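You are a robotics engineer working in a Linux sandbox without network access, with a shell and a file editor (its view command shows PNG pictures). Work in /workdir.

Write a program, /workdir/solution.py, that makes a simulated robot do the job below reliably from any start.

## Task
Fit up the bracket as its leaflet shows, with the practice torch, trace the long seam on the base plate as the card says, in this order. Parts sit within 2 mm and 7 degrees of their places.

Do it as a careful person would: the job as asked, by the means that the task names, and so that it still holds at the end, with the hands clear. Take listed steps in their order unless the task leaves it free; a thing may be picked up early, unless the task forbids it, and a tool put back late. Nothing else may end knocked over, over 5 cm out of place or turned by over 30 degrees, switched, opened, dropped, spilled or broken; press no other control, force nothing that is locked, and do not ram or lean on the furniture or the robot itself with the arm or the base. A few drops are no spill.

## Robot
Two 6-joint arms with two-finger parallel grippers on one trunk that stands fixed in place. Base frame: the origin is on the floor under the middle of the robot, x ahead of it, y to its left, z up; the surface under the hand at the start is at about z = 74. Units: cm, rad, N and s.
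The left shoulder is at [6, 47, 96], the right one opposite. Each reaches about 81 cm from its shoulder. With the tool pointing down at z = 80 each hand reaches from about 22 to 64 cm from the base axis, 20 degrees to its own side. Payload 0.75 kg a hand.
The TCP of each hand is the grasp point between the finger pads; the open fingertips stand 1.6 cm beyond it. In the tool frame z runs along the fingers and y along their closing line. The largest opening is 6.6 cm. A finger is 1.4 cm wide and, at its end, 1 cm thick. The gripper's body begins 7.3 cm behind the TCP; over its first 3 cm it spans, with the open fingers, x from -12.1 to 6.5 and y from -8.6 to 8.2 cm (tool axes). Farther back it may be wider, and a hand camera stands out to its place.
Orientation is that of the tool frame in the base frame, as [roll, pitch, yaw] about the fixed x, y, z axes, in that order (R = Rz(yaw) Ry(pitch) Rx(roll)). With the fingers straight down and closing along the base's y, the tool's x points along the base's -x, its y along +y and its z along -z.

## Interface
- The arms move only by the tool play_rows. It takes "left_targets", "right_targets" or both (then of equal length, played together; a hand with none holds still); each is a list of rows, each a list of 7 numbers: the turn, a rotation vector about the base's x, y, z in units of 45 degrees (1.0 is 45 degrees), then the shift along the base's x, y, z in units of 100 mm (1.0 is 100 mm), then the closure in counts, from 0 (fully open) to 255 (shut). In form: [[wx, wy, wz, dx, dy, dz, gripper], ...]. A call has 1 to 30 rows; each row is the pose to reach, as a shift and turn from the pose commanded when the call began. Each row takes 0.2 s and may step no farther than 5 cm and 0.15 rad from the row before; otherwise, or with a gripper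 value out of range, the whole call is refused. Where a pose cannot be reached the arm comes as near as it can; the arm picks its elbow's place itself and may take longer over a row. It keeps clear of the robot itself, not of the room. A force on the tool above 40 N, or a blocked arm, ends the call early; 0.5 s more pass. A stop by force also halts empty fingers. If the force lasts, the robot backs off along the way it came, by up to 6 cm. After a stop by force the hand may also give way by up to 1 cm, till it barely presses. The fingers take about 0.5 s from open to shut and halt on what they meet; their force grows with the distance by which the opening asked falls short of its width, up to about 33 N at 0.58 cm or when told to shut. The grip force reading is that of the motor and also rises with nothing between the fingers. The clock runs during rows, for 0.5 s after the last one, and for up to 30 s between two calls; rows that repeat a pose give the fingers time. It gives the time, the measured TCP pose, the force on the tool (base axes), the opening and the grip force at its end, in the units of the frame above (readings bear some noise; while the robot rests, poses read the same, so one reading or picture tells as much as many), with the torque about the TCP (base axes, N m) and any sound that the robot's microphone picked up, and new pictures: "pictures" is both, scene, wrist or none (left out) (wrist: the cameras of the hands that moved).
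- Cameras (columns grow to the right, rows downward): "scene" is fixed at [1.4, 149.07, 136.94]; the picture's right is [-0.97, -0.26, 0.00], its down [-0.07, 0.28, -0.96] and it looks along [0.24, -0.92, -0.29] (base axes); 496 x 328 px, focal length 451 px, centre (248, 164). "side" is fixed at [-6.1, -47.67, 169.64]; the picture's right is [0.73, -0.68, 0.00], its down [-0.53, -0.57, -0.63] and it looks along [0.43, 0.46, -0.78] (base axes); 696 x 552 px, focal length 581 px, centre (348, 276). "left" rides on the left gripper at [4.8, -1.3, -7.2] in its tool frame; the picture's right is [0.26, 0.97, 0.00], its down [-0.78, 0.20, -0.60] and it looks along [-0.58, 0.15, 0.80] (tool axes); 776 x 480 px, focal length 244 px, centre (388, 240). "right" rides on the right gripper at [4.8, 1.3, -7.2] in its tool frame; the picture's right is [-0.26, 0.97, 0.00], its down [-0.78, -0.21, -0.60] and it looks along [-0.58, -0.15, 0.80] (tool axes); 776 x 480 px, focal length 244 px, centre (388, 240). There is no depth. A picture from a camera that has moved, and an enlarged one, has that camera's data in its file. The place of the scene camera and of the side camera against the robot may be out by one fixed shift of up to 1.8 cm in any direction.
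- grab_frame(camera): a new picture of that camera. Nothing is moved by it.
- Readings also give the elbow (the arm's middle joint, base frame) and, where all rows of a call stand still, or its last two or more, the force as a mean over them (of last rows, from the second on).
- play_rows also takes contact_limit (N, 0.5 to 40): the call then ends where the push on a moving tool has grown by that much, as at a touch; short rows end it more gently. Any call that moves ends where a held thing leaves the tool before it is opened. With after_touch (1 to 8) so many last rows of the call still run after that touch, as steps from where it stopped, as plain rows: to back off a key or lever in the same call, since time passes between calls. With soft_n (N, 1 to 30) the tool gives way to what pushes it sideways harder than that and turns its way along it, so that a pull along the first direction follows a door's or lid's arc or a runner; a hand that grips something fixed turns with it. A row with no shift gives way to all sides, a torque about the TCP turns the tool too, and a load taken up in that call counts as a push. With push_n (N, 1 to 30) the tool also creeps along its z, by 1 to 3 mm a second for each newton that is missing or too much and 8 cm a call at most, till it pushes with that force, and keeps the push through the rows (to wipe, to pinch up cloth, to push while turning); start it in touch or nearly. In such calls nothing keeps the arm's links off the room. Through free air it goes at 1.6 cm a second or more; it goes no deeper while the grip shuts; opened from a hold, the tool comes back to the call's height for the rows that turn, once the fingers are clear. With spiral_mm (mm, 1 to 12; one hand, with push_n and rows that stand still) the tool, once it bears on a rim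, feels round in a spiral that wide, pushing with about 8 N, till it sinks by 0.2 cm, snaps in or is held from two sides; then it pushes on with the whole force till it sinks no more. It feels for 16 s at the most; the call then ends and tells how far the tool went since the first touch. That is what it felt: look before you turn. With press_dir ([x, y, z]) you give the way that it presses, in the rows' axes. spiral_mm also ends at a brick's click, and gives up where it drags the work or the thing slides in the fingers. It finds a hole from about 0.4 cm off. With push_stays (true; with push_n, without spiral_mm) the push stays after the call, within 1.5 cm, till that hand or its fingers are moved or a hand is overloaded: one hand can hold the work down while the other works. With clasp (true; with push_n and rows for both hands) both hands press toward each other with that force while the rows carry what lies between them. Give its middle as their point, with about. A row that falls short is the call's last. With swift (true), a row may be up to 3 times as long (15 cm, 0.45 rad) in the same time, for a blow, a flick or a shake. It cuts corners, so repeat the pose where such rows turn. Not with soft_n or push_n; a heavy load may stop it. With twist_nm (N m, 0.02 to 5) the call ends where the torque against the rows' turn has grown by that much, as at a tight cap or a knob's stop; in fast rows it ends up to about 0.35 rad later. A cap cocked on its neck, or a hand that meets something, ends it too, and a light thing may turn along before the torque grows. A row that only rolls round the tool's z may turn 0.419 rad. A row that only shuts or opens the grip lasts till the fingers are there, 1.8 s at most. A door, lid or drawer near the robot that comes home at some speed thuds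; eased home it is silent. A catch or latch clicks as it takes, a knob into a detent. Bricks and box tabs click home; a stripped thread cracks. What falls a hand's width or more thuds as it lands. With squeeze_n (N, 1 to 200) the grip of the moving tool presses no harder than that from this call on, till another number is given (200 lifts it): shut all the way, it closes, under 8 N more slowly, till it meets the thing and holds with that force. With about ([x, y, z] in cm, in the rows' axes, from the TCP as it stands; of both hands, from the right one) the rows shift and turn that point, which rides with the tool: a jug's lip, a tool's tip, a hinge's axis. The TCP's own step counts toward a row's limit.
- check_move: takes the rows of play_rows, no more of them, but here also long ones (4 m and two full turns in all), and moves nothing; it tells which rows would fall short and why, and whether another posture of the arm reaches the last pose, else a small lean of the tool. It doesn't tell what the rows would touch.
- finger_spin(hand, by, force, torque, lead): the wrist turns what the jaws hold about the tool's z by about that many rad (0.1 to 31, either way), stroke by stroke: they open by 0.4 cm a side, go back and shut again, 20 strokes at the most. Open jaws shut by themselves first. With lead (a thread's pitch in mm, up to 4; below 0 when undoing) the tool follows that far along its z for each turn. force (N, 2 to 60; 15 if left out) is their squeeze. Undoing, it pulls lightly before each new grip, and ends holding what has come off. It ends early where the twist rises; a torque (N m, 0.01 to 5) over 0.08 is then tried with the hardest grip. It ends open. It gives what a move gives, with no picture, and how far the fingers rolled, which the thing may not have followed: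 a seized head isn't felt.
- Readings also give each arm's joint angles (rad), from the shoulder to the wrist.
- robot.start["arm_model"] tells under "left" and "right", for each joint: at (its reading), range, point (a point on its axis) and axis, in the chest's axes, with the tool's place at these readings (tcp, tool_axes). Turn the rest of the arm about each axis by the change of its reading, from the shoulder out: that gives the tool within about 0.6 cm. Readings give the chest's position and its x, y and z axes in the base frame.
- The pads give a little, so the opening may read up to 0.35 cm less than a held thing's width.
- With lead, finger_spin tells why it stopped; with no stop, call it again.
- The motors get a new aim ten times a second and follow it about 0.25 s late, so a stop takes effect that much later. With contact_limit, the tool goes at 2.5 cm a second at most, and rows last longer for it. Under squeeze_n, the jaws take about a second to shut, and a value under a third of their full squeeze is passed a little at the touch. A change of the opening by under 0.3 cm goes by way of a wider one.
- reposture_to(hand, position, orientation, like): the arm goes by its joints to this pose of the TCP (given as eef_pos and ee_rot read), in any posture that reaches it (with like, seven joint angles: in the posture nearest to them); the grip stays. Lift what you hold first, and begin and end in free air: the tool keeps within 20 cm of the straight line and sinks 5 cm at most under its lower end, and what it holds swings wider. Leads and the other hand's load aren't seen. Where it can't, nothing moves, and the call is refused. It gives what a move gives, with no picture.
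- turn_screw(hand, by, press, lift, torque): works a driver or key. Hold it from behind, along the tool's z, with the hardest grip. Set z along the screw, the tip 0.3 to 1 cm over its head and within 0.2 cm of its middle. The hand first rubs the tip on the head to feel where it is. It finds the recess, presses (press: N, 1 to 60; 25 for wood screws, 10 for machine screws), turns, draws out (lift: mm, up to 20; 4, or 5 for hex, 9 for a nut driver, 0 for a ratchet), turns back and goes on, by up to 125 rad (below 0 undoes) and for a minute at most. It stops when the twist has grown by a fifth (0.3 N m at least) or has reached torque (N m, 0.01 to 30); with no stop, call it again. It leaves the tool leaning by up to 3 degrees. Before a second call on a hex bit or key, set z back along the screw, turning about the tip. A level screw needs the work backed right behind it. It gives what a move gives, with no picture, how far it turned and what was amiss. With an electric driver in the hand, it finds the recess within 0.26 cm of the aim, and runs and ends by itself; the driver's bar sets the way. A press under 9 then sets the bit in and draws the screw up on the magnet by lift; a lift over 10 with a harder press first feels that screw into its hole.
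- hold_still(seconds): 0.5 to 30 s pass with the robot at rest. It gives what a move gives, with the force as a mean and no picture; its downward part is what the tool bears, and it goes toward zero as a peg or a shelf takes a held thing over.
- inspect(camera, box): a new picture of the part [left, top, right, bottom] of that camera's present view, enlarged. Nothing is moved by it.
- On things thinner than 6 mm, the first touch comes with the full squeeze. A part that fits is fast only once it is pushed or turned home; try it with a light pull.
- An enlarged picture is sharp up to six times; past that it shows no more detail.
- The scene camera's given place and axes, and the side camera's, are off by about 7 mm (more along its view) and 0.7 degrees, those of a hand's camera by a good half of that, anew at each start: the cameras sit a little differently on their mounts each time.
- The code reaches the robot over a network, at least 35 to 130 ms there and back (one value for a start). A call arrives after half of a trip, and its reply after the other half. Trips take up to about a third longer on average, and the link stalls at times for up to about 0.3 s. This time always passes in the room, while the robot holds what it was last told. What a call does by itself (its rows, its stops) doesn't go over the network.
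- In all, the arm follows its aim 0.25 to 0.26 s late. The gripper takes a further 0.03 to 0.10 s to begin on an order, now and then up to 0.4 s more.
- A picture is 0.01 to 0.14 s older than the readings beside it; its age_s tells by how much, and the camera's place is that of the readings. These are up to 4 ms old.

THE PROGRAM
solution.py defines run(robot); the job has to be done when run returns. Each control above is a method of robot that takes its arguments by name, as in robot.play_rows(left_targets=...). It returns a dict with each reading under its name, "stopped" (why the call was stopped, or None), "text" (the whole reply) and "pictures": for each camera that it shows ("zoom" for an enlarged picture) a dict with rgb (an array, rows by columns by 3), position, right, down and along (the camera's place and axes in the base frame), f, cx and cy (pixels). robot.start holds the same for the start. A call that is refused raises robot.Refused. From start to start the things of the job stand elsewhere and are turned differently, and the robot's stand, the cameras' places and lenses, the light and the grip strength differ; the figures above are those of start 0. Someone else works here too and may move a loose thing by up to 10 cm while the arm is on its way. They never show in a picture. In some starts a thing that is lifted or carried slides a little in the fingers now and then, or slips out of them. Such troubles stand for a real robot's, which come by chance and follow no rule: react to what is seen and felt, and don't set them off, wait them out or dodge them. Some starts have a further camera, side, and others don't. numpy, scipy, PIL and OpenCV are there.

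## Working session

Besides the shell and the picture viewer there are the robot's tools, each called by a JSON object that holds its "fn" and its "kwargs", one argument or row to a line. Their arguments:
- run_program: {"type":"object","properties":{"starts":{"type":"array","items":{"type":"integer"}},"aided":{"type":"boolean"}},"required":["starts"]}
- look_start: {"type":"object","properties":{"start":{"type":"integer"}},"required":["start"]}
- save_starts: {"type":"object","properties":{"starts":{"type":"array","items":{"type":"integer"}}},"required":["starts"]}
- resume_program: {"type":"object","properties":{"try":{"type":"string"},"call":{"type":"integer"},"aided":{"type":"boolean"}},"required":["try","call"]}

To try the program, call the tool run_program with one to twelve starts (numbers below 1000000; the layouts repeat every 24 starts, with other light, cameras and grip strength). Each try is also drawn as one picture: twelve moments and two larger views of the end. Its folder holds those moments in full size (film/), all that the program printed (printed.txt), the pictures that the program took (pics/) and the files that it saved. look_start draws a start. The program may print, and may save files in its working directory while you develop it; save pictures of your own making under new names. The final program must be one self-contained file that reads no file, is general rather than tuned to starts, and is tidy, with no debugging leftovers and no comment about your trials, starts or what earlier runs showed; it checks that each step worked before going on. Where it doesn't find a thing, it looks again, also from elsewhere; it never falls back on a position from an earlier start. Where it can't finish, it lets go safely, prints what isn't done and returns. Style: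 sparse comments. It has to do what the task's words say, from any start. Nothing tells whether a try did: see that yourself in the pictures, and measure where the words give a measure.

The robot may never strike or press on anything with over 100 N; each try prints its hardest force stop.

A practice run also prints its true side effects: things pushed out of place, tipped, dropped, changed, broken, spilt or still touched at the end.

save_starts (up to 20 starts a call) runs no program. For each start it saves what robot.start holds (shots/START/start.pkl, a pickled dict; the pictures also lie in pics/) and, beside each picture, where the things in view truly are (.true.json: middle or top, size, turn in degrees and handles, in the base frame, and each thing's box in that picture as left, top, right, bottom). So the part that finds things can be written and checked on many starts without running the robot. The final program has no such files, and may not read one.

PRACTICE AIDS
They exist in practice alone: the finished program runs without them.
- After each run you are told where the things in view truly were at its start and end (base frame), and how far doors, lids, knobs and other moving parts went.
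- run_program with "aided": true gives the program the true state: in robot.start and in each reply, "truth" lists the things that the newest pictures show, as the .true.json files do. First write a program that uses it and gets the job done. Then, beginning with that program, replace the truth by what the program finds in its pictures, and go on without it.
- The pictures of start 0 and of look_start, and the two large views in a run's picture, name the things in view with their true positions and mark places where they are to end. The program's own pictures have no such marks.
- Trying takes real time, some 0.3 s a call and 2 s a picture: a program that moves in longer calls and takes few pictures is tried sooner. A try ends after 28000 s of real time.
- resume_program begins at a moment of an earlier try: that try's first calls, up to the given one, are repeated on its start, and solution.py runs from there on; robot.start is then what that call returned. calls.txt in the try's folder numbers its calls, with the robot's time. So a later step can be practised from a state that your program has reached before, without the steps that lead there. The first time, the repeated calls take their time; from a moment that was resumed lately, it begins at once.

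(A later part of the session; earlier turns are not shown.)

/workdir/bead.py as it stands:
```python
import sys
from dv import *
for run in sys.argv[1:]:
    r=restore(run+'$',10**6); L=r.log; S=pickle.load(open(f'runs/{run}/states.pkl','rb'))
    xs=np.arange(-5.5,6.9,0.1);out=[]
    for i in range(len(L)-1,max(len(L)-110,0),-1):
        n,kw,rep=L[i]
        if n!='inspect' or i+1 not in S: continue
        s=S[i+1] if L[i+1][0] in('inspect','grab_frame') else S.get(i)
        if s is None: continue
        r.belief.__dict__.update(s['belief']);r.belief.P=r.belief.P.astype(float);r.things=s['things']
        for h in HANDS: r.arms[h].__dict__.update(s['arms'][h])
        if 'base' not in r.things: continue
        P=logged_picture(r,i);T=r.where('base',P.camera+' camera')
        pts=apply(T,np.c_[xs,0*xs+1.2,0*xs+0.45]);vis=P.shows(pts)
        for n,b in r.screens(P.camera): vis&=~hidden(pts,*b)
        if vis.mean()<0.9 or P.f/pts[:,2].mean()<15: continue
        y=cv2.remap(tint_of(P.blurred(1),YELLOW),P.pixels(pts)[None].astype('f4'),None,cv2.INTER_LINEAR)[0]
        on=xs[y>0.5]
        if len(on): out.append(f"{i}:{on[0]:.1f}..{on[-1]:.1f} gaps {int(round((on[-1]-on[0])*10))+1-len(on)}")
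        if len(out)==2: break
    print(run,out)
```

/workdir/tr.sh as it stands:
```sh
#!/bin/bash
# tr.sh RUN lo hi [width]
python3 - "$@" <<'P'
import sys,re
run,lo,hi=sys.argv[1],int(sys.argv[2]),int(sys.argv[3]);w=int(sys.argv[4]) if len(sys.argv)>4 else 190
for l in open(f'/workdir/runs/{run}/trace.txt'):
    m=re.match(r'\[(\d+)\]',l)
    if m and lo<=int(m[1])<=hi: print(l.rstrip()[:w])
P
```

{"fn": "run_program", "kwargs": {
  "starts": [161,163,164,165,166,167,168,169,170,171,172,173],
  "aided": true
}}

```text
start 161: the program ran to its end; ended at 1057 s after 505 calls; force stops 0; side effects: none; picture: runs/047_start161/film.png
truly, at the start (base frame, cm): base plate middle [29.1, 15.5, 76.7], turned -90.0 degrees; web plate middle [50.6, 15.5, 77.9], turned -90.0 degrees; small gusset middle [40.1, 18.7, 77.5], turned 0.0 degrees; end plate middle [40.6, 12.3, 78.2], turned 0.0 degrees; red lock pin middle [51.9, 1.6, 75.3], turned 163.0 degrees; red lock pin middle [36.9, 29.4, 76.2], turned -9.0 degrees; practice torch middle [44.0, -27.4, 75.5], turned -113.0 degrees; cream parts board middle [38.6, 15.5, 75.7], turned -90.0 degrees; leaflet middle [65.3, 6.7, 87.3], turned -93.0 degrees; torch run card middle [67.8, -40.5, 87.3], turned -85.0 degrees
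truly, at the end (base frame, cm): base plate middle [46.6, -13.9, 77.1], turned -90.0 degrees; web plate middle [48.2, -13.5, 80.1], turned -90.0 degrees; small gusset middle [46.1, -8.1, 79.7], turned 0.0 degrees; end plate middle [46.7, -21.0, 80.4], turned 0.0 degrees; red lock pin middle [46.6, -23.7, 77.6], turned -87.0 degrees; red lock pin middle [46.6, -4.3, 77.7], turned 162.0 degrees; practice torch middle [44.1, -27.3, 75.5], turned -121.0 degrees; cream parts board middle [38.3, 15.7, 75.7], turned -91.0 degrees; teal mailer left inner wall middle [33.6, -63.4, 74.1], turned to -0.0 degrees (shut 90.0, open 0.0); torch run card middle [67.8, -40.5, 87.3], turned -85.0 degrees
truly, parts that move: teal mailer left inner wall turns from 90 (shut) to 0 (open) degrees: -0 at the start, -0 to -0 on the way, -0 at the end; teal mailer left wall top turns from 90 (shut) to 0 (open) degrees: -0 at the start, -0 to -0 on the way, -0 at the end; teal mailer left back ear turns from 90 (shut) to 0 (open) degrees: 0 at the start, 0 to 0 on the way, 0 at the end; teal mailer left outer wall turns from 90 (shut) to 0 (open) degrees: -0 at the start, -0 to -0 on the way, -0 at the end; teal mailer left front ear turns from 90 (shut) to 0 (open) degrees: -0 at the start, -0 to -0 on the way, -0 at the end; teal mailer left lid wing turns from 90 (shut) to 0 (open) degrees: 0 at the start, 0 to 0 on the way, 0 at the end

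start 163: the program ran to its end; ended at 1257 s after 555 calls; force stops 0; side effects: none; picture: runs/047_start163/film.png
truly, at the start (base frame, cm): base plate middle [39.4, -16.7, 74.9], turned -176.0 degrees; web plate middle [60.0, 15.0, 77.9], turned -84.0 degrees; small gusset middle [49.3, 17.1, 77.5], turned 6.0 degrees; end plate middle [50.4, 10.8, 78.2], turned 6.0 degrees; red lock pin middle [65.7, 14.9, 74.9], turned -83.0 degrees; red lock pin middle [30.9, -23.9, 76.2], turned 176.0 degrees; practice torch middle [32.3, -49.7, 75.5], turned 143.0 degrees; teal mailer left inner wall middle [38.6, -63.4, 74.1], turned to -0.0 degrees (shut 90.0, open 0.0); teal mailer left wall top middle [38.6, -66.5, 74.1], turned to -0.0 degrees (shut 90.0, open 0.0)
truly, at the end (base frame, cm): base plate middle [51.6, -13.9, 77.1], turned -90.0 degrees; web plate middle [53.3, -13.5, 80.1], turned -90.0 degrees; small gusset middle [51.1, -8.1, 79.7], turned 0.0 degrees; end plate middle [51.7, -21.0, 80.4], turned 0.0 degrees; red lock pin middle [51.6, -4.3, 77.6], turned -162.0 degrees; red lock pin middle [51.6, -23.7, 77.6], turned -177.0 degrees; practice torch middle [29.6, 12.9, 75.5], turned 0.0 degrees; teal mailer left inner wall middle [38.6, -63.4, 74.1], turned to -0.0 degrees (shut 90.0, open 0.0)
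truly, parts that move: teal mailer left inner wall turns from 90 (shut) to 0 (open) degrees: -0 at the start, -0 to -0 on the way, -0 at the end; teal mailer left wall top turns from 90 (shut) to 0 (open) degrees: -0 at the start, -0 to -0 on the way, -0 at the end; teal mailer left outer wall turns from 90 (shut) to 0 (open) degrees: -0 at the start, -0 to -0 on the way, -0 at the end; teal mailer left front ear turns from 90 (shut) to 0 (open) degrees: -0 at the start, -0 to -0 on the way, -0 at the end; teal mailer left back ear turns from 90 (shut) to 0 (open) degrees: 0 at the start, 0 to 0 on the way, 0 at the end; teal mailer left lid wing turns from 90 (shut) to 0 (open) degrees: 0 at the start, 0 to 0 on the way, 0 at the end; teal mailer front wall turns from 90 (shut) to 0 (open) degrees: 0 at the start, 0 to 0 on the way, 0 at the end; teal mailer back wall turns from 90 (shut) to 0 (open) degrees: -0 at the start, -0 to -0 on the way, -0 at the end

start 164: the program ran to its end; ended at 1181 s after 583 calls; force stops 0; side effects: none; picture: runs/047_start164/film.png
truly, at the start (base frame, cm): base plate middle [37.1, 6.5, 76.7], turned -96.0 degrees; web plate middle [58.5, 4.3, 77.9], turned -96.0 degrees; small gusset middle [48.5, 8.6, 77.5], turned -6.0 degrees; end plate middle [48.2, 2.1, 78.2], turned -6.0 degrees; red lock pin middle [60.5, -5.7, 76.1], turned 84.0 degrees; red lock pin middle [66.5, 5.0, 76.2], turned 161.0 degrees; practice torch middle [52.3, -31.7, 78.0], turned 109.0 degrees; cream parts board middle [46.6, 5.5, 75.7], turned -96.0 degrees
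truly, at the end (base frame, cm): base plate middle [56.6, -24.0, 77.1], turned -90.0 degrees; web plate middle [58.2, -23.6, 80.1], turned -90.0 degrees; small gusset middle [56.0, -18.2, 79.7], turned 0.0 degrees; end plate middle [56.7, -31.1, 80.4], turned 0.0 degrees; red lock pin middle [56.6, -33.7, 77.7], turned 141.0 degrees; red lock pin middle [56.6, -14.3, 77.6], turned 72.0 degrees; practice torch middle [39.1, -21.8, 75.5], turned -129.0 degrees
truly, parts that move: teal mailer left inner wall turns from 90 (shut) to 0 (open) degrees: -0 at the start, -0 to -0 on the way, -0 at the end

start 165: the program ran to its end; ended at 1088 s after 538 calls; force stops 0; side effects: none; picture: runs/047_start165/film.png
truly, at the start (base frame, cm): base plate middle [35.6, 8.8, 76.7], turned -88.0 degrees; web plate middle [57.1, 9.6, 77.9], turned -88.0 degrees; small gusset middle [46.5, 12.4, 77.5], turned 2.0 degrees; end plate middle [47.2, 6.0, 78.2], turned 2.0 degrees; red lock pin middle [38.6, -9.7, 76.2], turned 163.0 degrees; red lock pin middle [41.6, 1.9, 77.4], turned 18.0 degrees; practice torch middle [53.4, -18.1, 76.7], turned 63.0 degrees; cream parts board middle [45.1, 9.2, 75.7], turned -88.0 degrees; torch run card middle [73.9, -42.4, 87.3], turned -99.0 degrees; teal mailer left inner wall middle [33.6, -68.4, 74.1], turned to -0.0 degrees (shut 90.0, open 0.0)
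truly, at the end (base frame, cm): base plate middle [46.6, -18.9, 77.1], turned -90.0 degrees; web plate middle [48.3, -18.5, 80.1], turned -90.0 degrees; small gusset middle [46.1, -13.1, 79.7], turned 0.0 degrees; end plate middle [46.7, -26.0, 80.4], turned 0.0 degrees; red lock pin middle [46.6, -9.3, 77.6], turned -96.0 degrees; red lock pin middle [46.6, -28.7, 77.7], turned 79.0 degrees; practice torch middle [55.5, -42.6, 75.5], turned 22.0 degrees
truly, parts that move: teal mailer left inner wall turns from 90 (shut) to 0 (open) degrees: -0 at the start, -0 to -0 on the way, -0 at the end; teal mailer left wall top turns from 90 (shut) to 0 (open) degrees: -0 at the start, -0 to -0 on the way, -0 at the end; teal mailer left lid wing turns from 90 (shut) to 0 (open) degrees: 0 at the start, 0 to 0 on the way, 0 at the end; teal mailer left back ear turns from 90 (shut) to 0 (open) degrees: 0 at the start, 0 to 0 on the way, 0 at the end; teal mailer left outer wall turns from 90 (shut) to 0 (open) degrees: -0 at the start, -0 to -0 on the way, -0 at the end; teal mailer left front ear turns from 90 (shut) to 0 (open) degrees: -0 at the start, -0 to -0 on the way, -0 at the end; teal mailer lid turns from 90 (shut) to 0 (open) degrees: -0 at the start, -0 to -0 on the way, -0 at the end; teal mailer tuck flap turns from 90 (shut) to 0 (open) degrees: -0 at the start, -0 to -0 on the way, -0 at the end

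start 166: the program ran to its end; ended at 1077 s after 499 calls; force stops 0; side effects: none; picture: runs/047_start166/film.png
truly, at the start (base frame, cm): base plate middle [32.3, 12.1, 76.7], turned -96.0 degrees; web plate middle [53.6, 9.8, 77.9], turned -96.0 degrees; small gusset middle [43.6, 14.1, 77.5], turned -6.0 degrees; end plate middle [43.3, 7.7, 78.2], turned -6.0 degrees; red lock pin middle [47.9, 3.8, 77.4], turned 18.0 degrees; red lock pin middle [62.3, 17.7, 76.2], turned -176.0 degrees; practice torch middle [36.4, -21.9, 75.5], turned 152.0 degrees; torch run card middle [70.7, -40.8, 87.3], turned -90.0 degrees; cream parts board middle [41.7, 11.0, 75.7], turned -96.0 degrees
truly, at the end (base frame, cm): base plate middle [51.6, -19.0, 77.1], turned -90.0 degrees; web plate middle [53.2, -18.6, 80.1], turned -90.0 degrees; small gusset middle [51.1, -13.2, 79.7], turned 0.0 degrees; end plate middle [51.6, -26.1, 80.4], turned 0.0 degrees; red lock pin middle [51.6, -28.7, 77.6], turned 36.0 degrees; red lock pin middle [51.6, -9.3, 77.7], turned -175.0 degrees; practice torch middle [36.4, -21.8, 75.5], turned 152.0 degrees
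truly, parts that move: teal mailer left inner wall turns from 90 (shut) to 0 (open) degrees: -0 at the start, -0 to -0 on the way, -0 at the end; teal mailer left wall top turns from 90 (shut) to 0 (open) degrees: -0 at the start, -0 to -0 on the way, -0 at the end; teal mailer left back ear turns from 90 (shut) to 0 (open) degrees: 0 at the start, 0 to 0 on the way, 0 at the end

start 167: the program ran to its end; ended at 1129 s after 528 calls; force stops 0; side effects: none; picture: runs/047_start167/film.png
truly, at the start (base frame, cm): base plate middle [32.0, 12.9, 76.7], turned -95.0 degrees; web plate middle [53.5, 11.0, 77.9], turned -95.0 degrees; small gusset middle [43.3, 15.1, 77.5], turned -5.0 degrees; end plate middle [43.2, 8.7, 78.2], turned -5.0 degrees; red lock pin middle [60.1, 4.6, 76.2], turned -180.0 degrees; red lock pin middle [39.5, 26.2, 76.2], turned -38.0 degrees; practice torch middle [38.7, -46.4, 75.5], turned -15.0 degrees; torch run card middle [72.6, -46.6, 87.3], turned -89.0 degrees; teal mailer left inner wall middle [38.6, -68.4, 74.1], turned to -0.0 degrees (shut 90.0, open 0.0); teal mailer left wall top middle [38.6, -71.5, 74.1], turned to -0.0 degrees (shut 90.0, open 0.0)
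truly, at the end (base frame, cm): base plate middle [51.7, -18.9, 77.1], turned -90.0 degrees; web plate middle [53.3, -18.5, 80.1], turned -90.0 degrees; small gusset middle [51.1, -13.1, 79.7], turned 0.0 degrees; end plate middle [51.7, -26.0, 80.4], turned 0.0 degrees; red lock pin middle [51.6, -9.3, 77.6], turned -102.0 degrees; red lock pin middle [51.6, -28.7, 77.6], turned -118.0 degrees; practice torch middle [38.9, -46.3, 75.5], turned -16.0 degrees
truly, parts that move: teal mailer left inner wall turns from 90 (shut) to 0 (open) degrees: -0 at the start, -0 to -0 on the way, -0 at the end; teal mailer left wall top turns from 90 (shut) to 0 (open) degrees: -0 at the start, -0 to -0 on the way, -0 at the end; teal mailer left outer wall turns from 90 (shut) to 0 (open) degrees: -0 at the start, -0 to -0 on the way, -0 at the end; teal mailer left back ear turns from 90 (shut) to 0 (open) degrees: 0 at the start, 0 to 0 on the way, 0 at the end; teal mailer left front ear turns from 90 (shut) to 0 (open) degrees: -0 at the start, -0 to -0 on the way, -0 at the end; teal mailer left lid wing turns from 90 (shut) to 0 (open) degrees: 0 at the start, 0 to 0 on the way, 0 at the end; teal mailer front wall turns from 90 (shut) to 0 (open) degrees: 0 at the start, 0 to 0 on the way, 0 at the end

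start 168: the program ran to its end; ended at 1054 s after 510 calls; force stops 0; side effects: none; picture: runs/047_start168/film.png
truly, at the start (base frame, cm): base plate middle [39.8, -9.4, 74.9], turned -60.0 degrees; web plate middle [53.7, 16.4, 77.9], turned -88.0 degrees; small gusset middle [43.1, 19.2, 77.5], turned 2.0 degrees; end plate middle [43.8, 12.8, 78.2], turned 2.0 degrees; red lock pin middle [27.9, 25.5, 77.4], turned 150.0 degrees; red lock pin middle [62.2, 21.7, 76.2], turned 34.0 degrees; practice torch middle [46.5, -37.8, 76.4], turned -48.0 degrees; cream parts board middle [41.7, 15.9, 75.7], turned -88.0 degrees; torch run card middle [69.4, -32.9, 87.3], turned -98.0 degrees
truly, at the end (base frame, cm): base plate middle [51.6, -14.0, 77.1], turned -90.0 degrees; web plate middle [53.3, -13.5, 80.1], turned -90.0 degrees; small gusset middle [51.1, -8.1, 79.7], turned 0.0 degrees; end plate middle [51.6, -21.1, 80.4], turned 0.0 degrees; red lock pin middle [51.6, -4.3, 77.6], turned -149.0 degrees; red lock pin middle [51.6, -23.7, 77.6], turned 159.0 degrees; practice torch middle [31.4, -13.6, 75.5], turned 50.0 degrees; teal mailer left inner wall middle [38.6, -63.4, 74.1], turned to -0.0 degrees (shut 90.0, open 0.0); cream parts board middle [41.7, 15.9, 75.7], turned -88.0 degrees
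truly, parts that move: teal mailer left inner wall turns from 90 (shut) to 0 (open) degrees: -0 at the start, -0 to -0 on the way, -0 at the end; teal mailer left back ear turns from 90 (shut) to 0 (open) degrees: 0 at the start, 0 to 0 on the way, 0 at the end; teal mailer left outer wall turns from 90 (shut) to 0 (open) degrees: -0 at the start, -0 to -0 on the way, -0 at the end; teal mailer left lid wing turns from 90 (shut) to 0 (open) degrees: 0 at the start, 0 to 0 on the way, 0 at the end; teal mailer left front ear turns from 90 (shut) to 0 (open) degrees: -0 at the start, -0 to -0 on the way, -0 at the end

start 169: the program ran to its end; ended at 1220 s after 575 calls; force stops 0; side effects: none; picture: runs/047_start169/film.png
truly, at the start (base frame, cm): base plate middle [42.2, 4.5, 76.7], turned -86.0 degrees; web plate middle [63.7, 5.9, 77.9], turned -86.0 degrees; small gusset middle [53.0, 8.4, 77.5], turned 4.0 degrees; end plate middle [53.9, 2.0, 78.2], turned 4.0 degrees; red lock pin middle [46.8, -12.1, 76.2], turned -128.0 degrees; red lock pin middle [43.6, -35.6, 76.2], turned 137.0 degrees; practice torch middle [41.6, -27.1, 75.5], turned -81.0 degrees; torch run card middle [71.0, -44.2, 87.3], turned -106.0 degrees
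truly, at the end (base frame, cm): base plate middle [56.7, -23.9, 77.1], turned -90.0 degrees; web plate middle [58.3, -23.5, 80.1], turned -90.0 degrees; small gusset middle [56.1, -18.1, 79.7], turned 0.0 degrees; end plate middle [56.7, -31.0, 80.4], turned 0.0 degrees; red lock pin middle [56.6, -33.7, 77.6], turned 140.0 degrees; red lock pin middle [56.6, -14.3, 77.6], turned -28.0 degrees; practice torch middle [41.7, -27.0, 75.5], turned -80.0 degrees
truly, parts that move: teal mailer left inner wall turns from 90 (shut) to 0 (open) degrees: -0 at the start, -0 to -0 on the way, -0 at the end; teal mailer left outer wall turns from 90 (shut) to 0 (open) degrees: -0 at the start, -0 to -0 on the way, -0 at the end; teal mailer left wall top turns from 90 (shut) to 0 (open) degrees: -0 at the start, -0 to -0 on the way, -0 at the end

start 170: the program ran to its end; ended at 1055 s after 520 calls; force stops 0; side effects: none; picture: runs/047_start170/film.png
truly, at the start (base frame, cm): base plate middle [33.0, 23.1, 76.7], turned -90.0 degrees; web plate middle [54.5, 23.1, 77.9], turned -90.0 degrees; small gusset middle [44.0, 26.3, 77.5], turned 0.0 degrees; end plate middle [44.5, 19.9, 78.2], turned 0.0 degrees; red lock pin middle [49.3, 7.0, 74.9], turned 0.0 degrees; red lock pin middle [58.7, -10.6, 76.2], turned 36.0 degrees; practice torch middle [40.4, -11.6, 76.1], turned 72.0 degrees; cream parts board middle [42.5, 23.1, 75.7], turned -90.0 degrees
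truly, at the end (base frame, cm): base plate middle [51.7, -9.0, 77.1], turned -90.0 degrees; web plate middle [53.3, -8.6, 80.1], turned -90.0 degrees; small gusset middle [51.0, -3.2, 79.7], turned 0.0 degrees; end plate middle [51.7, -16.1, 80.4], turned 0.0 degrees; red lock pin middle [51.6, -18.7, 77.7], turned 57.0 degrees; red lock pin middle [51.6, 0.7, 77.6], turned 87.0 degrees; practice torch middle [35.8, -9.4, 75.5], turned -1.0 degrees; cream parts board middle [42.5, 23.1, 75.7], turned -90.0 degrees; teal mailer left inner wall middle [38.6, -58.4, 74.1], turned to -0.0 degrees (shut 90.0, open 0.0); teal mailer left wall top middle [38.6, -61.5, 74.1], turned to -0.0 degrees (shut 90.0, open 0.0); teal mailer left outer wall middle [38.6, -64.7, 74.1], turned to -0.0 degrees (shut 90.0, open 0.0); teal mailer left front ear middle [30.7, -65.8, 74.1], turned to -0.0 degrees (shut 90.0, open 0.0)
truly, parts that move: teal mailer left inner wall turns from 90 (shut) to 0 (open) degrees: -0 at the start, -0 to -0 on the way, -0 at the end; teal mailer left outer wall turns from 90 (shut) to 0 (open) degrees: -0 at the start, -0 to -0 on the way, -0 at the end; teal mailer left front ear turns from 90 (shut) to 0 (open) degrees: -0 at the start, -0 to -0 on the way, -0 at the end; teal mailer left back ear turns from 90 (shut) to 0 (open) degrees: 0 at the start, 0 to 0 on the way, 0 at the end; teal mailer left lid wing turns from 90 (shut) to 0 (open) degrees: 0 at the start, 0 to 0 on the way, 0 at the end; teal mailer left wall top turns from 90 (shut) to 0 (open) degrees: -0 at the start, -0 to -0 on the way, -0 at the end

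start 171: the program ran to its end; ended at 935 s after 436 calls; force stops 0; side effects: none; picture: runs/047_start171/film.png
truly, at the start (base frame, cm): base plate middle [35.7, 23.4, 76.7], turned -81.0 degrees; web plate middle [56.9, 26.7, 77.9], turned -81.0 degrees; small gusset middle [46.1, 28.2, 77.5], turned 9.0 degrees; end plate middle [47.5, 22.0, 78.2], turned 9.0 degrees; red lock pin middle [56.0, 15.4, 77.4], turned -164.0 degrees; red lock pin middle [27.4, -0.6, 76.2], turned -39.0 degrees; practice torch middle [42.5, -39.1, 75.5], turned -165.0 degrees; torch run card middle [69.3, -27.1, 87.3], turned -73.0 degrees
truly, at the end (base frame, cm): base plate middle [46.6, -3.9, 77.1], turned -90.0 degrees; web plate middle [48.2, -3.6, 80.1], turned -90.0 degrees; small gusset middle [46.0, 1.8, 79.7], turned 0.0 degrees; end plate middle [46.6, -11.1, 80.4], turned 0.0 degrees; red lock pin middle [46.6, 5.7, 77.7], turned 168.0 degrees; red lock pin middle [46.6, -13.7, 77.7], turned 29.0 degrees; practice torch middle [48.8, -46.4, 75.5], turned -158.0 degrees; teal mailer left inner wall middle [33.6, -53.4, 74.1], turned to -0.0 degrees (shut 90.0, open 0.0); teal mailer left wall top middle [33.6, -56.5, 74.1], turned to -0.0 degrees (shut 90.0, open 0.0); cream parts board middle [45.0, 24.8, 75.7], turned -81.0 degrees; teal mailer left outer wall middle [33.6, -59.7, 74.1], turned to -0.0 degrees (shut 90.0, open 0.0); teal mailer left back ear middle [41.5, -60.8, 74.1], turned to 0.0 degrees (shut 90.0, open 0.0); teal mailer left front ear middle [25.7, -60.8, 74.1], turned to -0.0 degrees (shut 90.0, open 0.0)
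truly, parts that move: teal mailer left inner wall turns from 90 (shut) to 0 (open) degrees: -0 at the start, -0 to -0 on the way, -0 at the end; teal mailer left outer wall turns from 90 (shut) to 0 (open) degrees: -0 at the start, -0 to -0 on the way, -0 at the end; teal mailer left back ear turns from 90 (shut) to 0 (open) degrees: 0 at the start, 0 to 0 on the way, 0 at the end; teal mailer left lid wing turns from 90 (shut) to 0 (open) degrees: 0 at the start, 0 to 0 on the way, 0 at the end; teal mailer back wall turns from 90 (shut) to 0 (open) degrees: -0 at the start, -0 to -0 on the way, -0 at the end; teal mailer lid turns from 90 (shut) to 0 (open) degrees: -0 at the start, -0 to -0 on the way, -0 at the end; teal mailer left wall top turns from 90 (shut) to 0 (open) degrees: -0 at the start, -0 to -0 on the way, -0 at the end; teal mailer left front ear turns from 90 (shut) to 0 (open) degrees: -0 at the start, -0 to -0 on the way, -0 at the end

start 172: the program ran to its end; ended at 935 s after 465 calls; force stops 0; side effects: none; picture: runs/047_start172/film.png
truly, at the start (base frame, cm): base plate middle [32.5, 2.2, 76.7], turned -82.0 degrees; web plate middle [53.8, 5.3, 77.9], turned -82.0 degrees; small gusset middle [43.0, 7.0, 77.5], turned 8.0 degrees; end plate middle [44.3, 0.7, 78.2], turned 8.0 degrees; red lock pin middle [50.7, -18.6, 77.2], turned 140.0 degrees; red lock pin middle [42.4, -25.3, 76.2], turned 131.0 degrees; practice torch middle [46.8, -39.9, 75.5], turned -88.0 degrees; cream parts board middle [41.9, 3.6, 75.7], turned -82.0 degrees; leaflet middle [73.2, -3.4, 87.3], turned -89.0 degrees; teal mailer left inner wall middle [38.6, -73.4, 74.1], turned to -0.0 degrees (shut 90.0, open 0.0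)
truly, at the end (base frame, cm): base plate middle [51.6, -23.9, 77.1], turned -90.0 degrees; web plate middle [53.2, -23.6, 80.1], turned -90.0 degrees; small gusset middle [51.0, -18.1, 79.7], turned 0.0 degrees; end plate middle [51.6, -31.0, 80.4], turned 0.0 degrees; red lock pin middle [51.6, -33.7, 77.6], turned -133.0 degrees; red lock pin middle [51.6, -14.3, 77.6], turned -119.0 degrees; practice torch middle [46.8, -39.9, 75.5], turned -87.0 degrees
truly, parts that move: teal mailer left inner wall turns from 90 (shut) to 0 (open) degrees: -0 at the start, -0 to -0 on the way, -0 at the end; teal mailer left wall top turns from 90 (shut) to 0 (open) degrees: -0 at the start, -0 to -0 on the way, -0 at the end; teal mailer left outer wall turns from 90 (shut) to 0 (open) degrees: -0 at the start, -0 to -0 on the way, -0 at the end; teal mailer left back ear turns from 90 (shut) to 0 (open) degrees: 0 at the start, 0 to 0 on the way, 0 at the end; teal mailer left lid wing turns from 90 (shut) to 0 (open) degrees: 0 at the start, 0 to 0 on the way, 0 at the end; teal mailer left front ear turns from 90 (shut) to 0 (open) degrees: -0 at the start, -0 to -0 on the way, -0 at the end

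start 173: the program ran to its end; ended at 999 s after 506 calls; force stops 0; side effects: none; picture: runs/047_start173/film.png
truly, at the start (base frame, cm): base plate middle [37.1, -11.8, 74.8], turned -137.0 degrees; web plate middle [56.8, 14.0, 77.9], turned -92.0 degrees; small gusset middle [46.5, 17.6, 77.5], turned -2.0 degrees; end plate middle [46.7, 11.2, 78.2], turned -2.0 degrees; red lock pin middle [51.6, 29.1, 76.2], turned 76.0 degrees; red lock pin middle [54.9, -19.2, 77.2], turned 72.0 degrees; practice torch middle [37.8, -22.6, 75.8], turned 121.0 degrees; cream parts board middle [44.9, 14.4, 75.7], turned -92.0 degrees
truly, at the end (base frame, cm): base plate middle [51.6, -14.0, 77.1], turned -90.0 degrees; web plate middle [53.2, -13.6, 80.1], turned -90.0 degrees; small gusset middle [51.0, -8.2, 79.7], turned 0.0 degrees; end plate middle [51.6, -21.1, 80.4], turned 0.0 degrees; red lock pin middle [51.6, -4.3, 77.6], turned 1.0 degrees; red lock pin middle [51.6, -23.7, 77.6], turned -35.0 degrees; practice torch middle [52.7, -43.0, 75.5], turned 159.0 degrees; teal mailer left inner wall middle [38.6, -63.4, 74.1], turned to -0.0 degrees (shut 90.0, open 0.0); teal mailer left wall top middle [38.6, -66.5, 74.1], turned to -0.0 degrees (shut 90.0, open 0.0)
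truly, parts that move: teal mailer left inner wall turns from 90 (shut) to 0 (open) degrees: -0 at the start, -0 to -0 on the way, -0 at the end; teal mailer left wall top turns from 90 (shut) to 0 (open) degrees: -0 at the start, -0 to -0 on the way, -0 at the end; teal mailer left outer wall turns from 90 (shut) to 0 (open) degrees: -0 at the start, -0 to -0 on the way, -0 at the end; teal mailer left back ear turns from 90 (shut) to 0 (open) degrees: 0 at the start, 0 to 0 on the way, 0 at the end; teal mailer left lid wing turns from 90 (shut) to 0 (open) degrees: 0 at the start, 0 to 0 on the way, 0 at the end; teal mailer left front ear turns from 90 (shut) to 0 (open) degrees: -0 at the start, -0 to -0 on the way, -0 at the end; teal mailer back wall turns from 90 (shut) to 0 (open) degrees: -0 at the start, -0 to -0 on the way, -0 at the end; teal mailer lid turns from 90 (shut) to 0 (open) degrees: -0 at the start, -0 to -0 on the way, -0 at the end
```

```bash
cd /workdir && python3 sm.py 047 2>&1 | cut -c1-330; cat runs/047_*/printed.txt | head; python3 bead.py $(ls runs | grep ^047) 2>&1 | cut -c1-120; grep -n "\] slid " runs/047_*/trace.txt | cut -c1-160
```

```text
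start161 |48 base passR |105 pin 0 snap slid |153 pin 0 layR !173 Lostend may have been moved |187 pin 0 layR snap |246 web |293 gusset passR |356 end |398 seam tip0.29 bead1.0/1.0 cpu472
start163 misstorch,base,pin1 missbase,pin1 misspin1 |112 base |158 pin 0 snap |200 pin 1 passR snap |295 web |333 gusset passR |392 end passR |457 seam tip0.3 passL bead1.0/1.0 cpu354
start164 |50 base passR |131 pin 0 slid snap |212 pin 0 layR snap |314 web |362 gusset layR |441 end |482 seam tip0.32 bead1.0/1.0 cpu328
start165 misstorch |59 base passR |143 pin 0 snap |190 pin 0 snap |240 web passR |334 gusset passR |398 end |443 seam tip0.4 bead1.0/1.0 cpu245
start166 misspin1 |49 base passR |109 pin 0 snap |150 pin 1 !155 Lostweb may have been moved |169 pin 1 snap |214 web passR |273 gusset passR |313 gusset passL passR |383 end slid |421 seam tip0.35 bead1.0/1.0 cpu260
start167 |38 base STOP !48 Lostbase missbase |71 base passR |132 pin 0 passR snap |195 pin 0 layR snap |270 web passR |346 gusset passR |404 end |448 seam tip0.43 bead1.0/1.0 cpu384
start168 misspin1 |64 base |130 pin 0 snap |177 pin 1 layR snap |250 web passR |309 gusset passR |367 end |411 seam tip0.3 bead1.0/1.0 cpu429
start169 missrest,pin1 |50 base passR |108 pin 0 snap |157 pin 1 slid |177 pin 1 STOP !182 Lostpin 1 missrest |212 pin 1 snap |257 web passR |323 gusset passR |378 gusset passL passR |451 end |487 seam tip0.35 bead1.0/1.0 cpu259
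start170 |49 base passR |140 pin 0 snap |189 pin 1 passR snap |262 web |306 gusset |364 end passR |428 seam tip0.31 bead1.0/1.0 cpu222
start171 misspin0,pin1 misspin1 |54 base |87 pin 0 snap |133 pin 1 snap |178 web |219 gusset |258 end passR |322 seam !328 Losttorch misstorch |354 seam tip0.37 bead1.0/1.0 cpu236
start172 |50 base |131 pin 0 snap |179 pin 1 snap |227 web passR |293 gusset |332 end |374 seam tip0.3 bead1.0/1.0 cpu211
start173 misstorch |62 base |157 pin 0 snap |205 pin 1 snap |247 web passR |311 gusset passR |379 end |421 seam tip0.31 bead1.0/1.0 cpu286
047_start161 ['502:-4.1..5.4 gaps 0']
047_start163 ['553:-4.2..5.5 gaps 0']
047_start164 ['580:-4.2..5.5 gaps 0']
047_start165 ['535:-4.2..5.5 gaps 1']
047_start166 ['497:-4.2..5.5 gaps 0']
047_start167 ['526:-4.2..5.5 gaps 0']
047_start168 ['507:-4.2..5.5 gaps 0']
047_start169 ['573:-4.2..5.5 gaps 0', '538:-4.2..5.5 gaps 0']
047_start170 ['517:-4.2..5.5 gaps 0']
047_start171 ['434:-4.2..5.6 gaps 0', '433:-4.2..5.5 gaps 0']
047_start172 ['462:-4.2..5.5 gaps 0']
047_start173 ['503:-4.2..5.5 gaps 0', '469:-4.2..5.6 gaps 0']
runs/047_start166/trace.txt:470:[312] slid gusset (np.float64(0.05606723667267381), np.float64(0.0707583384026696))
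runs/047_start169/trace.txt:340:[176] slid pin 1 (np.float64(1.325696787348978), np.float64(0.067700918032318))
runs/047_start169/trace.txt:580:[377] slid gusset (np.float64(0.14806363531053168), np.float64(0.05635414223078652))
```

```bash
cd /workdir && cat src/k_plan.py
```

```text
# ---------------------------------------------------------------- planning

HANDOVER, LAY_DOWN, LIFT, LEAST_ROOM = 2.0, 5.0, 3.0, 0.1
Step = namedtuple('Step', 'action hand grasp run')


def with_lift(places, drag=np.zeros(3)):
    return np.stack([places, shifted(places, drag + LIFT * EZ)], -3)


def let_fall(name, place):
    """A thin plate that is laid flat is let go just above the table."""
    return 0.7 * (name in PLATES and place[2, 2] < 0.5)


def strain(hand, q, kind, lifts=True, margin=0.04):
    """The cost of postures near the joints' limits, or near what the shoulder can lift."""
    cost, ok = np.full(len(q), np.inf), leeway(q) > margin
    excess = (shoulder_load(hand, q[ok], WEIGHT[kind]) - MOST_LIFT + 0.6).clip(0)
    cost[ok] = 2 * ramp(leeway(q[ok]), 0.45, 0.04) ** 2 + (2.5 * excess ** 2 if lifts else 0.6 * excess)
    return cost


def squeeze(room):
    return np.where(room > LEAST_ROOM, 1.5 * ramp(room, 0.65, LEAST_ROOM) ** 2, np.inf)


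def alike(poses, T):
    return np.isclose(poses, T).all((-1, -2))


class Planner(Eyes):
    def __init__(self, robot):
        super().__init__(robot)
        self.tried = defaultdict(int)

    def fits(self, hand, name, grasps, runs, opens=True, lifts=False):
        """The cost of each grasp on each run of places (runs, stations, 4, 4); infinite where it does not fit.
        The hold that the hand has now may go nearer to the joints' limits than a planned one."""
        margins = np.where(alike(grasps.pose, self.where(hand, name)), 0, 0.04)
        run, grasp = np.indices((len(runs), len(grasps.pose))).reshape(2, -1)
        stations = [(0, BACK_OFF)] * opens + [(k, 0) for k in range(runs.shape[1])]
        postures, cost = np.zeros((len(run), 0, 6)), np.zeros(len(run))
        for k, back in stations:
            tools = runs[run, k] @ backed(grasps.pose[grasp], back)
            q = np.full((len(run), 6), np.nan)
            high = apply(tools, PALM[hand].corners[:16])[..., 2].min(1) > TABLE + 0.5
            q[high] = self.joints(hand, tools[high], 1)
            postures = np.concatenate([postures, q[:, None]], 1)
            cost = np.maximum(cost, strain(hand, q, kind_of(name), lifts and k > 0 or not opens, margins[grasp]))
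            keep = np.isfinite(cost) & (abs(q - postures[:, -2:][:, 0]).max(1) < 1.2)
            run, grasp, postures, cost = run[keep], grasp[keep], postures[keep], cost[keep]
        obstacles, room = self.scenery([name]), np.ones(len(run))
        for (k, back), q in zip(stations, np.swapaxes(postures, 0, 1)):
            openings = (grasps.opening if opens and k == 0 else grasps.width)[grasp]
            for opening in np.unique(openings):
                some = (openings == opening) & (room > LEAST_ROOM)
                room[some] = np.minimum(room[some], self.room(hand, q[some], hand_skin(hand, opening), obstacles, 1))
        costs = np.full((len(runs), len(grasps.pose)), np.inf)
        costs[run, grasp] = cost + squeeze(room)
        return costs

    def fits_at(self, hand, name, grasps, places, drag=np.zeros(3)):
        """The same for picking up or laying down at each place; also gives the runs of the best of its like poses."""
        runs = with_lift(places[:, None] @ like_poses(kind_of(name)), drag)
        costs = self.fits(hand, name, grasps, runs.reshape(-1, 2, 4, 4), lifts=True).reshape(runs.shape[:2] + (-1,))
        return costs.min(1), runs[np.arange(len(places))[:, None], costs.argmin(1)]

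    def meeting_places(self, name, grasps):
        """Poses in the air for a handover, and each hand's cost for each grasp there."""
        rng = np.random.default_rng(0)
        turns = Rotation.random(500, rng).as_matrix()
        nearest = max(30, self.where('jig')[0, 3] + BENCH[0, 0] + 9)
        spots = rng.uniform([nearest, -10, 86], [nearest + 9, 10, 93], (500, 3))
        places = pose(spots, turns) @ pose(-np.array(CENTRE_OF_MASS[kind_of(name)]))
        costs = np.full((2, len(places), len(grasps.pose)), np.inf, 'f4')
        for h, hand in enumerate(HANDS):
            along = turns @ grasps.pose[:, :3, 2].T
            place, grasp = np.nonzero((along[:, 2] < 0.1) & (along[:, 1] * np.sign(SHOULDER[hand][1]) < 0.2))
            tools = places[place] @ grasps.pose[grasp]
            low = apply(tools, PALM[hand].corners)[..., 2].min(1) < TABLE + 10
            costs[h, place, grasp] = strain(hand, joints_for(hand, backed(tools, BACK_OFF / 2)), kind_of(name)) + 3 * low
        return places, costs

    def free_places(self, name, count=3):
        """Ways to lay a thing on clear parts of the table, away from the jig."""
        kind, obstacles = kind_of(name), self.scenery([name])
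        spots = grid(np.arange(29.5, 56, 2.5), np.arange(-45, 30, 2.5), [TABLE])
        turns = spun(EZ, rad(np.arange(0, 360, 30)))
        places = []
        for rest in RESTS[kind][:3]:
            headings = turns[:1] if kind == 'pin' and abs(rest[2, 2]) > 0.9 else turns
            options = pose(spots + let_fall(name, rest) * EZ)[:, None] @ headings @ rest
            points = apply(options, SKINS[kind][::len(SKINS[kind]) // 40 + 1])
            room = np.minimum(distances(points, obstacles, 7, 0).min(-1), self.inland(points))
            room = np.minimum(room, distances(points, [(WORK_SPACE, self.where('jig'))], 7, 0).min(-1))
            merit = np.where(room > 1, room, -99) - 0.12 * norm(spots[:, :2] - [38, -8], axis=1)[:, None]
            for _ in range(count):
                best = merit.argmax(0)
                places += [options[spot, k] for k, spot in enumerate(best) if merit[spot, k] > -50]
                merit[norm(spots[:, None] - spots[best], axis=-1) < 15] = -99
        return np.array(places).reshape(-1, 4, 4)

    def liftings(self, name):
        """Ways to take a thing up: the pose that the shutting fingers give it, how much wider they open, and a drag.
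        The web tips in its slots, a lying pin swivels, and a heavy plate may be drawn nearer."""
        parent, T, still = self.belief.parent[name], self.where(name), np.zeros(3)
        if parent in HANDS:
            return []
        if name == 'web' and parent == 'board':
            now = np.arcsin(T[2, 1])
            return [(T @ spun(EX, lean - now), abs(lean - now) * 11, still) for lean in [now, *rad([-12, 12, -22, 22])]]
        if kind_of(name) == 'pin':
            T, cap = pose(T[:3, 3], tool_axes(T[:3, 2], np.cross(EZ, T[:3, 2]) + 1e-6)), pose(apply(T, 1.1 * EZ))
            swivels = rad([0, -13, 13, -26, 26] if abs(T[2, 2]) < 0.5 else [0])
            return [(cap @ spun(EZ, swivel) @ inv(cap) @ T, abs(swivel) * 1.5, still) for swivel in swivels]
        heavy = name in ('base', 'web') and not parent
        drags = np.vstack([ring([0, 0, 0], EZ, length, 12) for length in (4, 8)]) if heavy else []
        points, obstacles = apply(T, SKINS[kind_of(name)]), self.scenery([name])
        return [(T, 0, drag) for drag in [still] + [drag for drag in drags if (points + drag)[:, 0].mean() > 28
                                                    and distances(points + drag, obstacles, 1, 0).min() > 0.5]]

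    def hold_on(self, name):
        """The grasp by which a thing is held now."""
        hand = self.belief.parent[name]
        width = np.array([self.arms[hand].width])
        return Grasp(self.where(hand, name)[None], width, np.minimum(width + 1.6, MOST_OPEN), np.zeros(1))

    def can_go(self, name, runs):
        return np.isfinite(self.fits(self.belief.parent[name], name, self.hold_on(name), runs)).any()

    def pickings(self, name, grasps):
        """Each hand's cost for taking a thing up by each grasp, and the steps that do it."""
        cost, steps = np.full((2, len(grasps.pose)), np.inf), {}
        ways = [(*way, spare) for way in self.liftings(name) for spare in (1.6, 0.8) if spare > 1 or not way[2].any()]
        for (h, hand), (place, wider, drag, spare) in itertools.product(enumerate(HANDS), ways):
            wide = grasps._replace(opening=np.minimum(grasps.opening, grasps.width + spare) + wider)
            costs, lifts = self.fits_at(hand, name, wide, place[None], drag)
            extra = 5 * norm(place[:3, 2] - self.where(name)[:3, 2]) + norm(drag) ** 0.5 / 2 + 1.7 * (1.6 - spare)
            offer = np.where(wide.opening <= MOST_OPEN, costs[0] + grasps.cost + extra, np.inf)
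            for j in np.flatnonzero(offer < cost[h]):
                cost[h, j], steps[h, j] = offer[j], Step('pick', hand, Grasp(*(values[j] for values in wide)), lifts[0, j])
        return cost, steps

    def plan(self, name, runs, opens=True):
        """The first step on the cheapest way to hold a thing so that it can go along one of the runs, and the cost."""
        kind, holder = kind_of(name), self.belief.parent[name]
        grasps = grasps_of(kind)
        grasps = grasps._replace(cost=grasps.cost + 0.4 * self.tried[name])
        if holder in HANDS:
            grasps = Grasp(*map(np.concatenate, zip(grasps, self.hold_on(name))))
        ends = np.array([self.fits(hand, name, grasps, runs, opens) for hand in HANDS])
        finish, (cost, first) = ends.min(1), self.pickings(name, grasps)

        def step(action, h, j, place):
            return Step(action, HANDS[h], Grasp(*(values[j] for values in grasps)), place)

        if holder in HANDS:
            cost[HANDS.index(holder), -1] = 0
            grasps.cost[-1] = np.inf
        least = (finish + grasps.cost).min()
        guess = grasps.cost + np.minimum(finish, HANDOVER + least)
        waiting = {HANDOVER: np.ones(cost.shape, bool), LAY_DOWN: np.ones(cost.shape, bool)}
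        meeting = resting = None
        for _ in range(500):
            total = (cost + finish).min()
            bounds = {price: np.where(open_, cost + price + least, np.inf) for price, open_ in waiting.items()}
            price = min(bounds, key=lambda key: bounds[key].min())
            h, i = np.unravel_index(bounds[price].argmin(), cost.shape)
            if not bounds[price][h, i] < total - 1.0:
                break
            waiting[price][h, i] = False
            if price == HANDOVER:
                places, costs = meeting = meeting or self.meeting_places(name, grasps)
                both = costs[h, :, i, None] + costs[1 - h]
                offer, best = np.full(cost.shape, np.inf), np.tile(both.argmin(0), (2, 1))
                offer[1 - h] = cost[h, i] + price + both.min(0)
                for j in np.array_split(np.flatnonzero(offer[1 - h] + guess[1 - h] < total), 4):
                    offer[1 - h, j] += crowding(HANDS[h], grasps, i, j)
                places = places[best][:, :, None]
            else:
                if resting is None:
                    spots = self.free_places(name, 2)
                    resting = [self.fits_at(hand, name, grasps, spots) for hand in HANDS]
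                both = resting[h][0][:, i, None] + np.array([costs for costs, _ in resting])
                offer, places = cost[h, i] + price + both.min(1), resting[h][1][both.argmin(1), i]
            for k, j in zip(*np.nonzero((offer + guess < total) & (offer + grasps.cost < cost))):
                cost[k, j] = offer[k, j] + grasps.cost[j]
                first[k, j] = first.get((h, i)) or step('pass' if price == HANDOVER else 'lay', k, j, places[k, j])
        h, j = np.unravel_index((cost + finish).argmin(), cost.shape)
        return first.get((h, j)) or step('finish', h, j, runs[ends[h, :, j].argmin()]), (cost + finish).min()

    def shoves(self, name):
        """Ways to push a thing by one of its sides: the fingertips' poses against it, and strokes for them."""
        kind, T = kind_of(name), self.where(name)
        corners, middle = apply(T, SHAPES[kind].corners), apply(T, CENTRE_OF_MASS[kind])
        hull, tips = ConvexHull(corners[:, :2]), fingertips((0, 180), 1.2 * (kind != 'pin'))
        for ends, side in zip(hull.simplices, hull.equations):
            if norm(np.subtract(*corners[ends, :2])) > 1.4:
                foot = np.r_[middle[:2] - side[:2] * (side @ np.r_[middle[:2], 1]), corners[:, 2].min() + 0.2]
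                foot, backs = pose(foot, rot(EZ * np.arctan2(-side[1], -side[0]))), np.arange(0, 4, 0.2)
                skin = apply(foot @ shifted(tips.pose, -backs[:, None, None] * EX), hand_skin('left', tips.width[0]))
                clear = distances(skin, [(SHAPES[kind], T)], 1, 0).min(-1) > 0.5
                tools = shifted(tips.pose, -backs[clear.argmax(0), None] * EX)
                lengths = np.linspace(2, 12, 40)[:, None]
                strokes = self.rng.uniform([0, 0, -0.05, 1, -0.3, 0], [0, 0, 0.05, 1, 0.3, 0], (40, 6)) * lengths
                yield foot, tips._replace(pose=tools, cost=np.where(clear.any(0), tips.cost, np.inf)), strokes

    def plan_shove(self, name):
        """A hand, its poses and opening for pushing a thing to where it is easier to grasp, and where that is."""
        T, grasps, obstacles, best = self.where(name), grasps_of(kind_of(name)), self.scenery([name]), (np.inf,)
        propped = name in ('base', *PLATES) and abs(T[2, :3]).max() < 0.99
        for foot, tips, strokes in self.shoves(name):
            runs = foot @ nudge(strokes[:, None] * np.linspace(0, 1, 25)[:, None])
            points = apply(runs[:, ::3] @ inv(foot) @ T, SKINS[kind_of(name)]) + 0.3 * EZ
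            room, inland = distances(points, obstacles, 3, 0).min(-1), self.inland(points)
            far = norm(points.mean(2)[:, :, None] - list(SHOULDER.values()), axis=-1).min(-1)
            merit = room - 0.5 * (far - 60).clip(0) + 0.5 * inland.clip(max=0)
            merit = merit[:, -1] - merit[:, 0] + 0.1 * propped * strokes[:, 3]
            good = np.flatnonzero((room.min(1) > min(room[0, 0], 0.2) - 0.1) & (inland[:, -1] > min(inland[0, 0], 0) - 3))
            good = good[np.argsort(-merit[good])[:16]]
            if not len(good):
                continue
            places = runs[good, -1] @ inv(foot) @ T
            picking = np.hstack([self.fits_at(hand, name, grasps, places)[0] + grasps.cost for hand in HANDS]).min(1, initial=16)
            picking[(picking == 16) & (merit[good] < 0.5)] = np.inf
            for hand in HANDS:
                costs = self.fits(hand, name, tips, runs[good, ::12]) + tips.cost + (picking - merit[good])[:, None]
                k, j = np.unravel_index(costs.argmin(), costs.shape)
                if costs[k, j] < best[0]:
                    best = costs[k, j], hand, runs[good[k]] @ tips.pose[j], tips.width[j], shifted(places[k], -0.5 * foot[:3, 0])
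                    note('shove', name, hand, strokes[good[k]], picking[k], costs[k, j])
        return best[1:]


def crowding(hand, grasps, i, others):
    """The cost of the other hand taking these grasps while this hand has grasp i."""
    bulk, room = hand_bulk(hand, grasps.pose[i], grasps.opening[i]), np.ones(len(others))
    for stride, back in ((7, 0), (1, 0), (2, 1.5)):
        for opening in np.unique(grasps.opening[others]):
            some = (grasps.opening[others] == opening) & (room > LEAST_ROOM)
            skin = hand_skin(other(hand), opening)[::stride]
            gaps = distances(apply(backed(grasps.pose[others[some]], back), skin), bulk, 1.5, -99)
            room[some] = np.minimum(room[some], (gaps - 0.7 * ramp(-skin[:, 2], 0, 7)).min(1))
    return squeeze(room - 0.1)
```

```bash
cd /workdir && bash tr.sh 047_start166 273 318 | grep -v " see " | cut -c1-170 | head -50
```

```text
[273] hunt web [0.75 0.72] [-0. -0.  1.]
[273] seated [ 0.   -0.   -0.   -0.01  0.01  0.01]
[273] STEP gusset
[273] plan gusset 4.7 pick left w0.5 c1.1 z[-0.  0. -1.] p[1.05 0.   4.45] (5.3s)
[274] grip left 2.1 -> 2.1 F[ 0.1 -0.6 -0.6]
[278] travel left [44.72 14.29 83.55] tilt 1 q[-0.7   0.68  1.3   0.01  1.17  2.54]
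[280] slide left miss [-0.13  0.04 -0.04] F[-2.3  1.3 -0.1]
[281] settle left left 0.127
[282] slide left miss [-0.02 -0.03 -0.02] F[ 0.1 -0.2 -0.8]
[282] settle left left 0.044
[283] grip left 0.0 -> 0.39 F[-0.3 -0.8 -0.2]
[284] slide left miss [ 0.02 -0.03 -0.04] F[-0.8 -0.4 -0.3]
[285] plan gusset 3.6 pass right w0.5 c1.4 z[ 0.87  0.   -0.5 ] p[-1.54  0.    2.1 ] (2.6s)
[286] travel left [35.77  7.49 90.05] tilt 19 q[-0.85  0.39  1.61 -0.21  0.9   1.81]
[287] grip right 2.1 -> 2.11 F[ 0.9 -0.2  0.4]
[290] travel right [30.76  3.96 90.34] tilt 54 q[ 1.37  0.54  1.6  -1.21  0.78 -1.72]
[293] slide right miss [-0.   -0.04 -0.09] F[-0.5 -0.7 -0.3]
[295] settle right left 0.100
[296] slide right miss [-0.03 -0.01 -0.01] F[-0.4 -0.8 -0.3]
[296] settle right left 0.033
[297] grip right 0.0 -> 0.41 F[-0.9 -0.7  0.3]
[300] grip left 2.0 -> 1.99 F[-0.6  0.2  0.2]
[301] slide left miss [0.11 0.07 0.01] F[-1.4  2.3 -1.3]
[303] plan gusset 0.0 finish right w0.4 cinf z[ 0.86 -0.   -0.51] p[-1.55 -0.    2.12]
[305] travel left [ 34.19  39.9  110.5 ] tilt 21 q[-0.25 -0.45  1.9   0.    1.35  0.  ]
[307] travel right [ 48.1  -12.92  82.51] tilt 59 q[ 0.95  0.65  1.82 -1.68  0.76 -0.8 ]
[309] watch left dist 21
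[312] slid gusset (np.float64(0.05606723667267381), np.float64(0.0707583384026696))
[313] slide right miss [-0.02  0.17  0.14] F[ 0.4  1.2 -1.1]
[313] STEP gusset
[313] plan gusset 6.5 pass left w0.5 c1.0 z[0.26 0.   0.97] p[1.47 0.   0.47] (10.6s)
[315] travel left [ 34.16  39.81 110.37] tilt 21 q[-0.25 -0.45  1.9   0.    1.35  0.  ]
[317] travel right [33.85 -7.94 93.6 ] tilt 36 q[ 0.71  0.39  1.58  0.66  1.16 -2.36]
[318] grip left 2.1 -> 2.06 F[-0.7 -0.4 -0.5]
```

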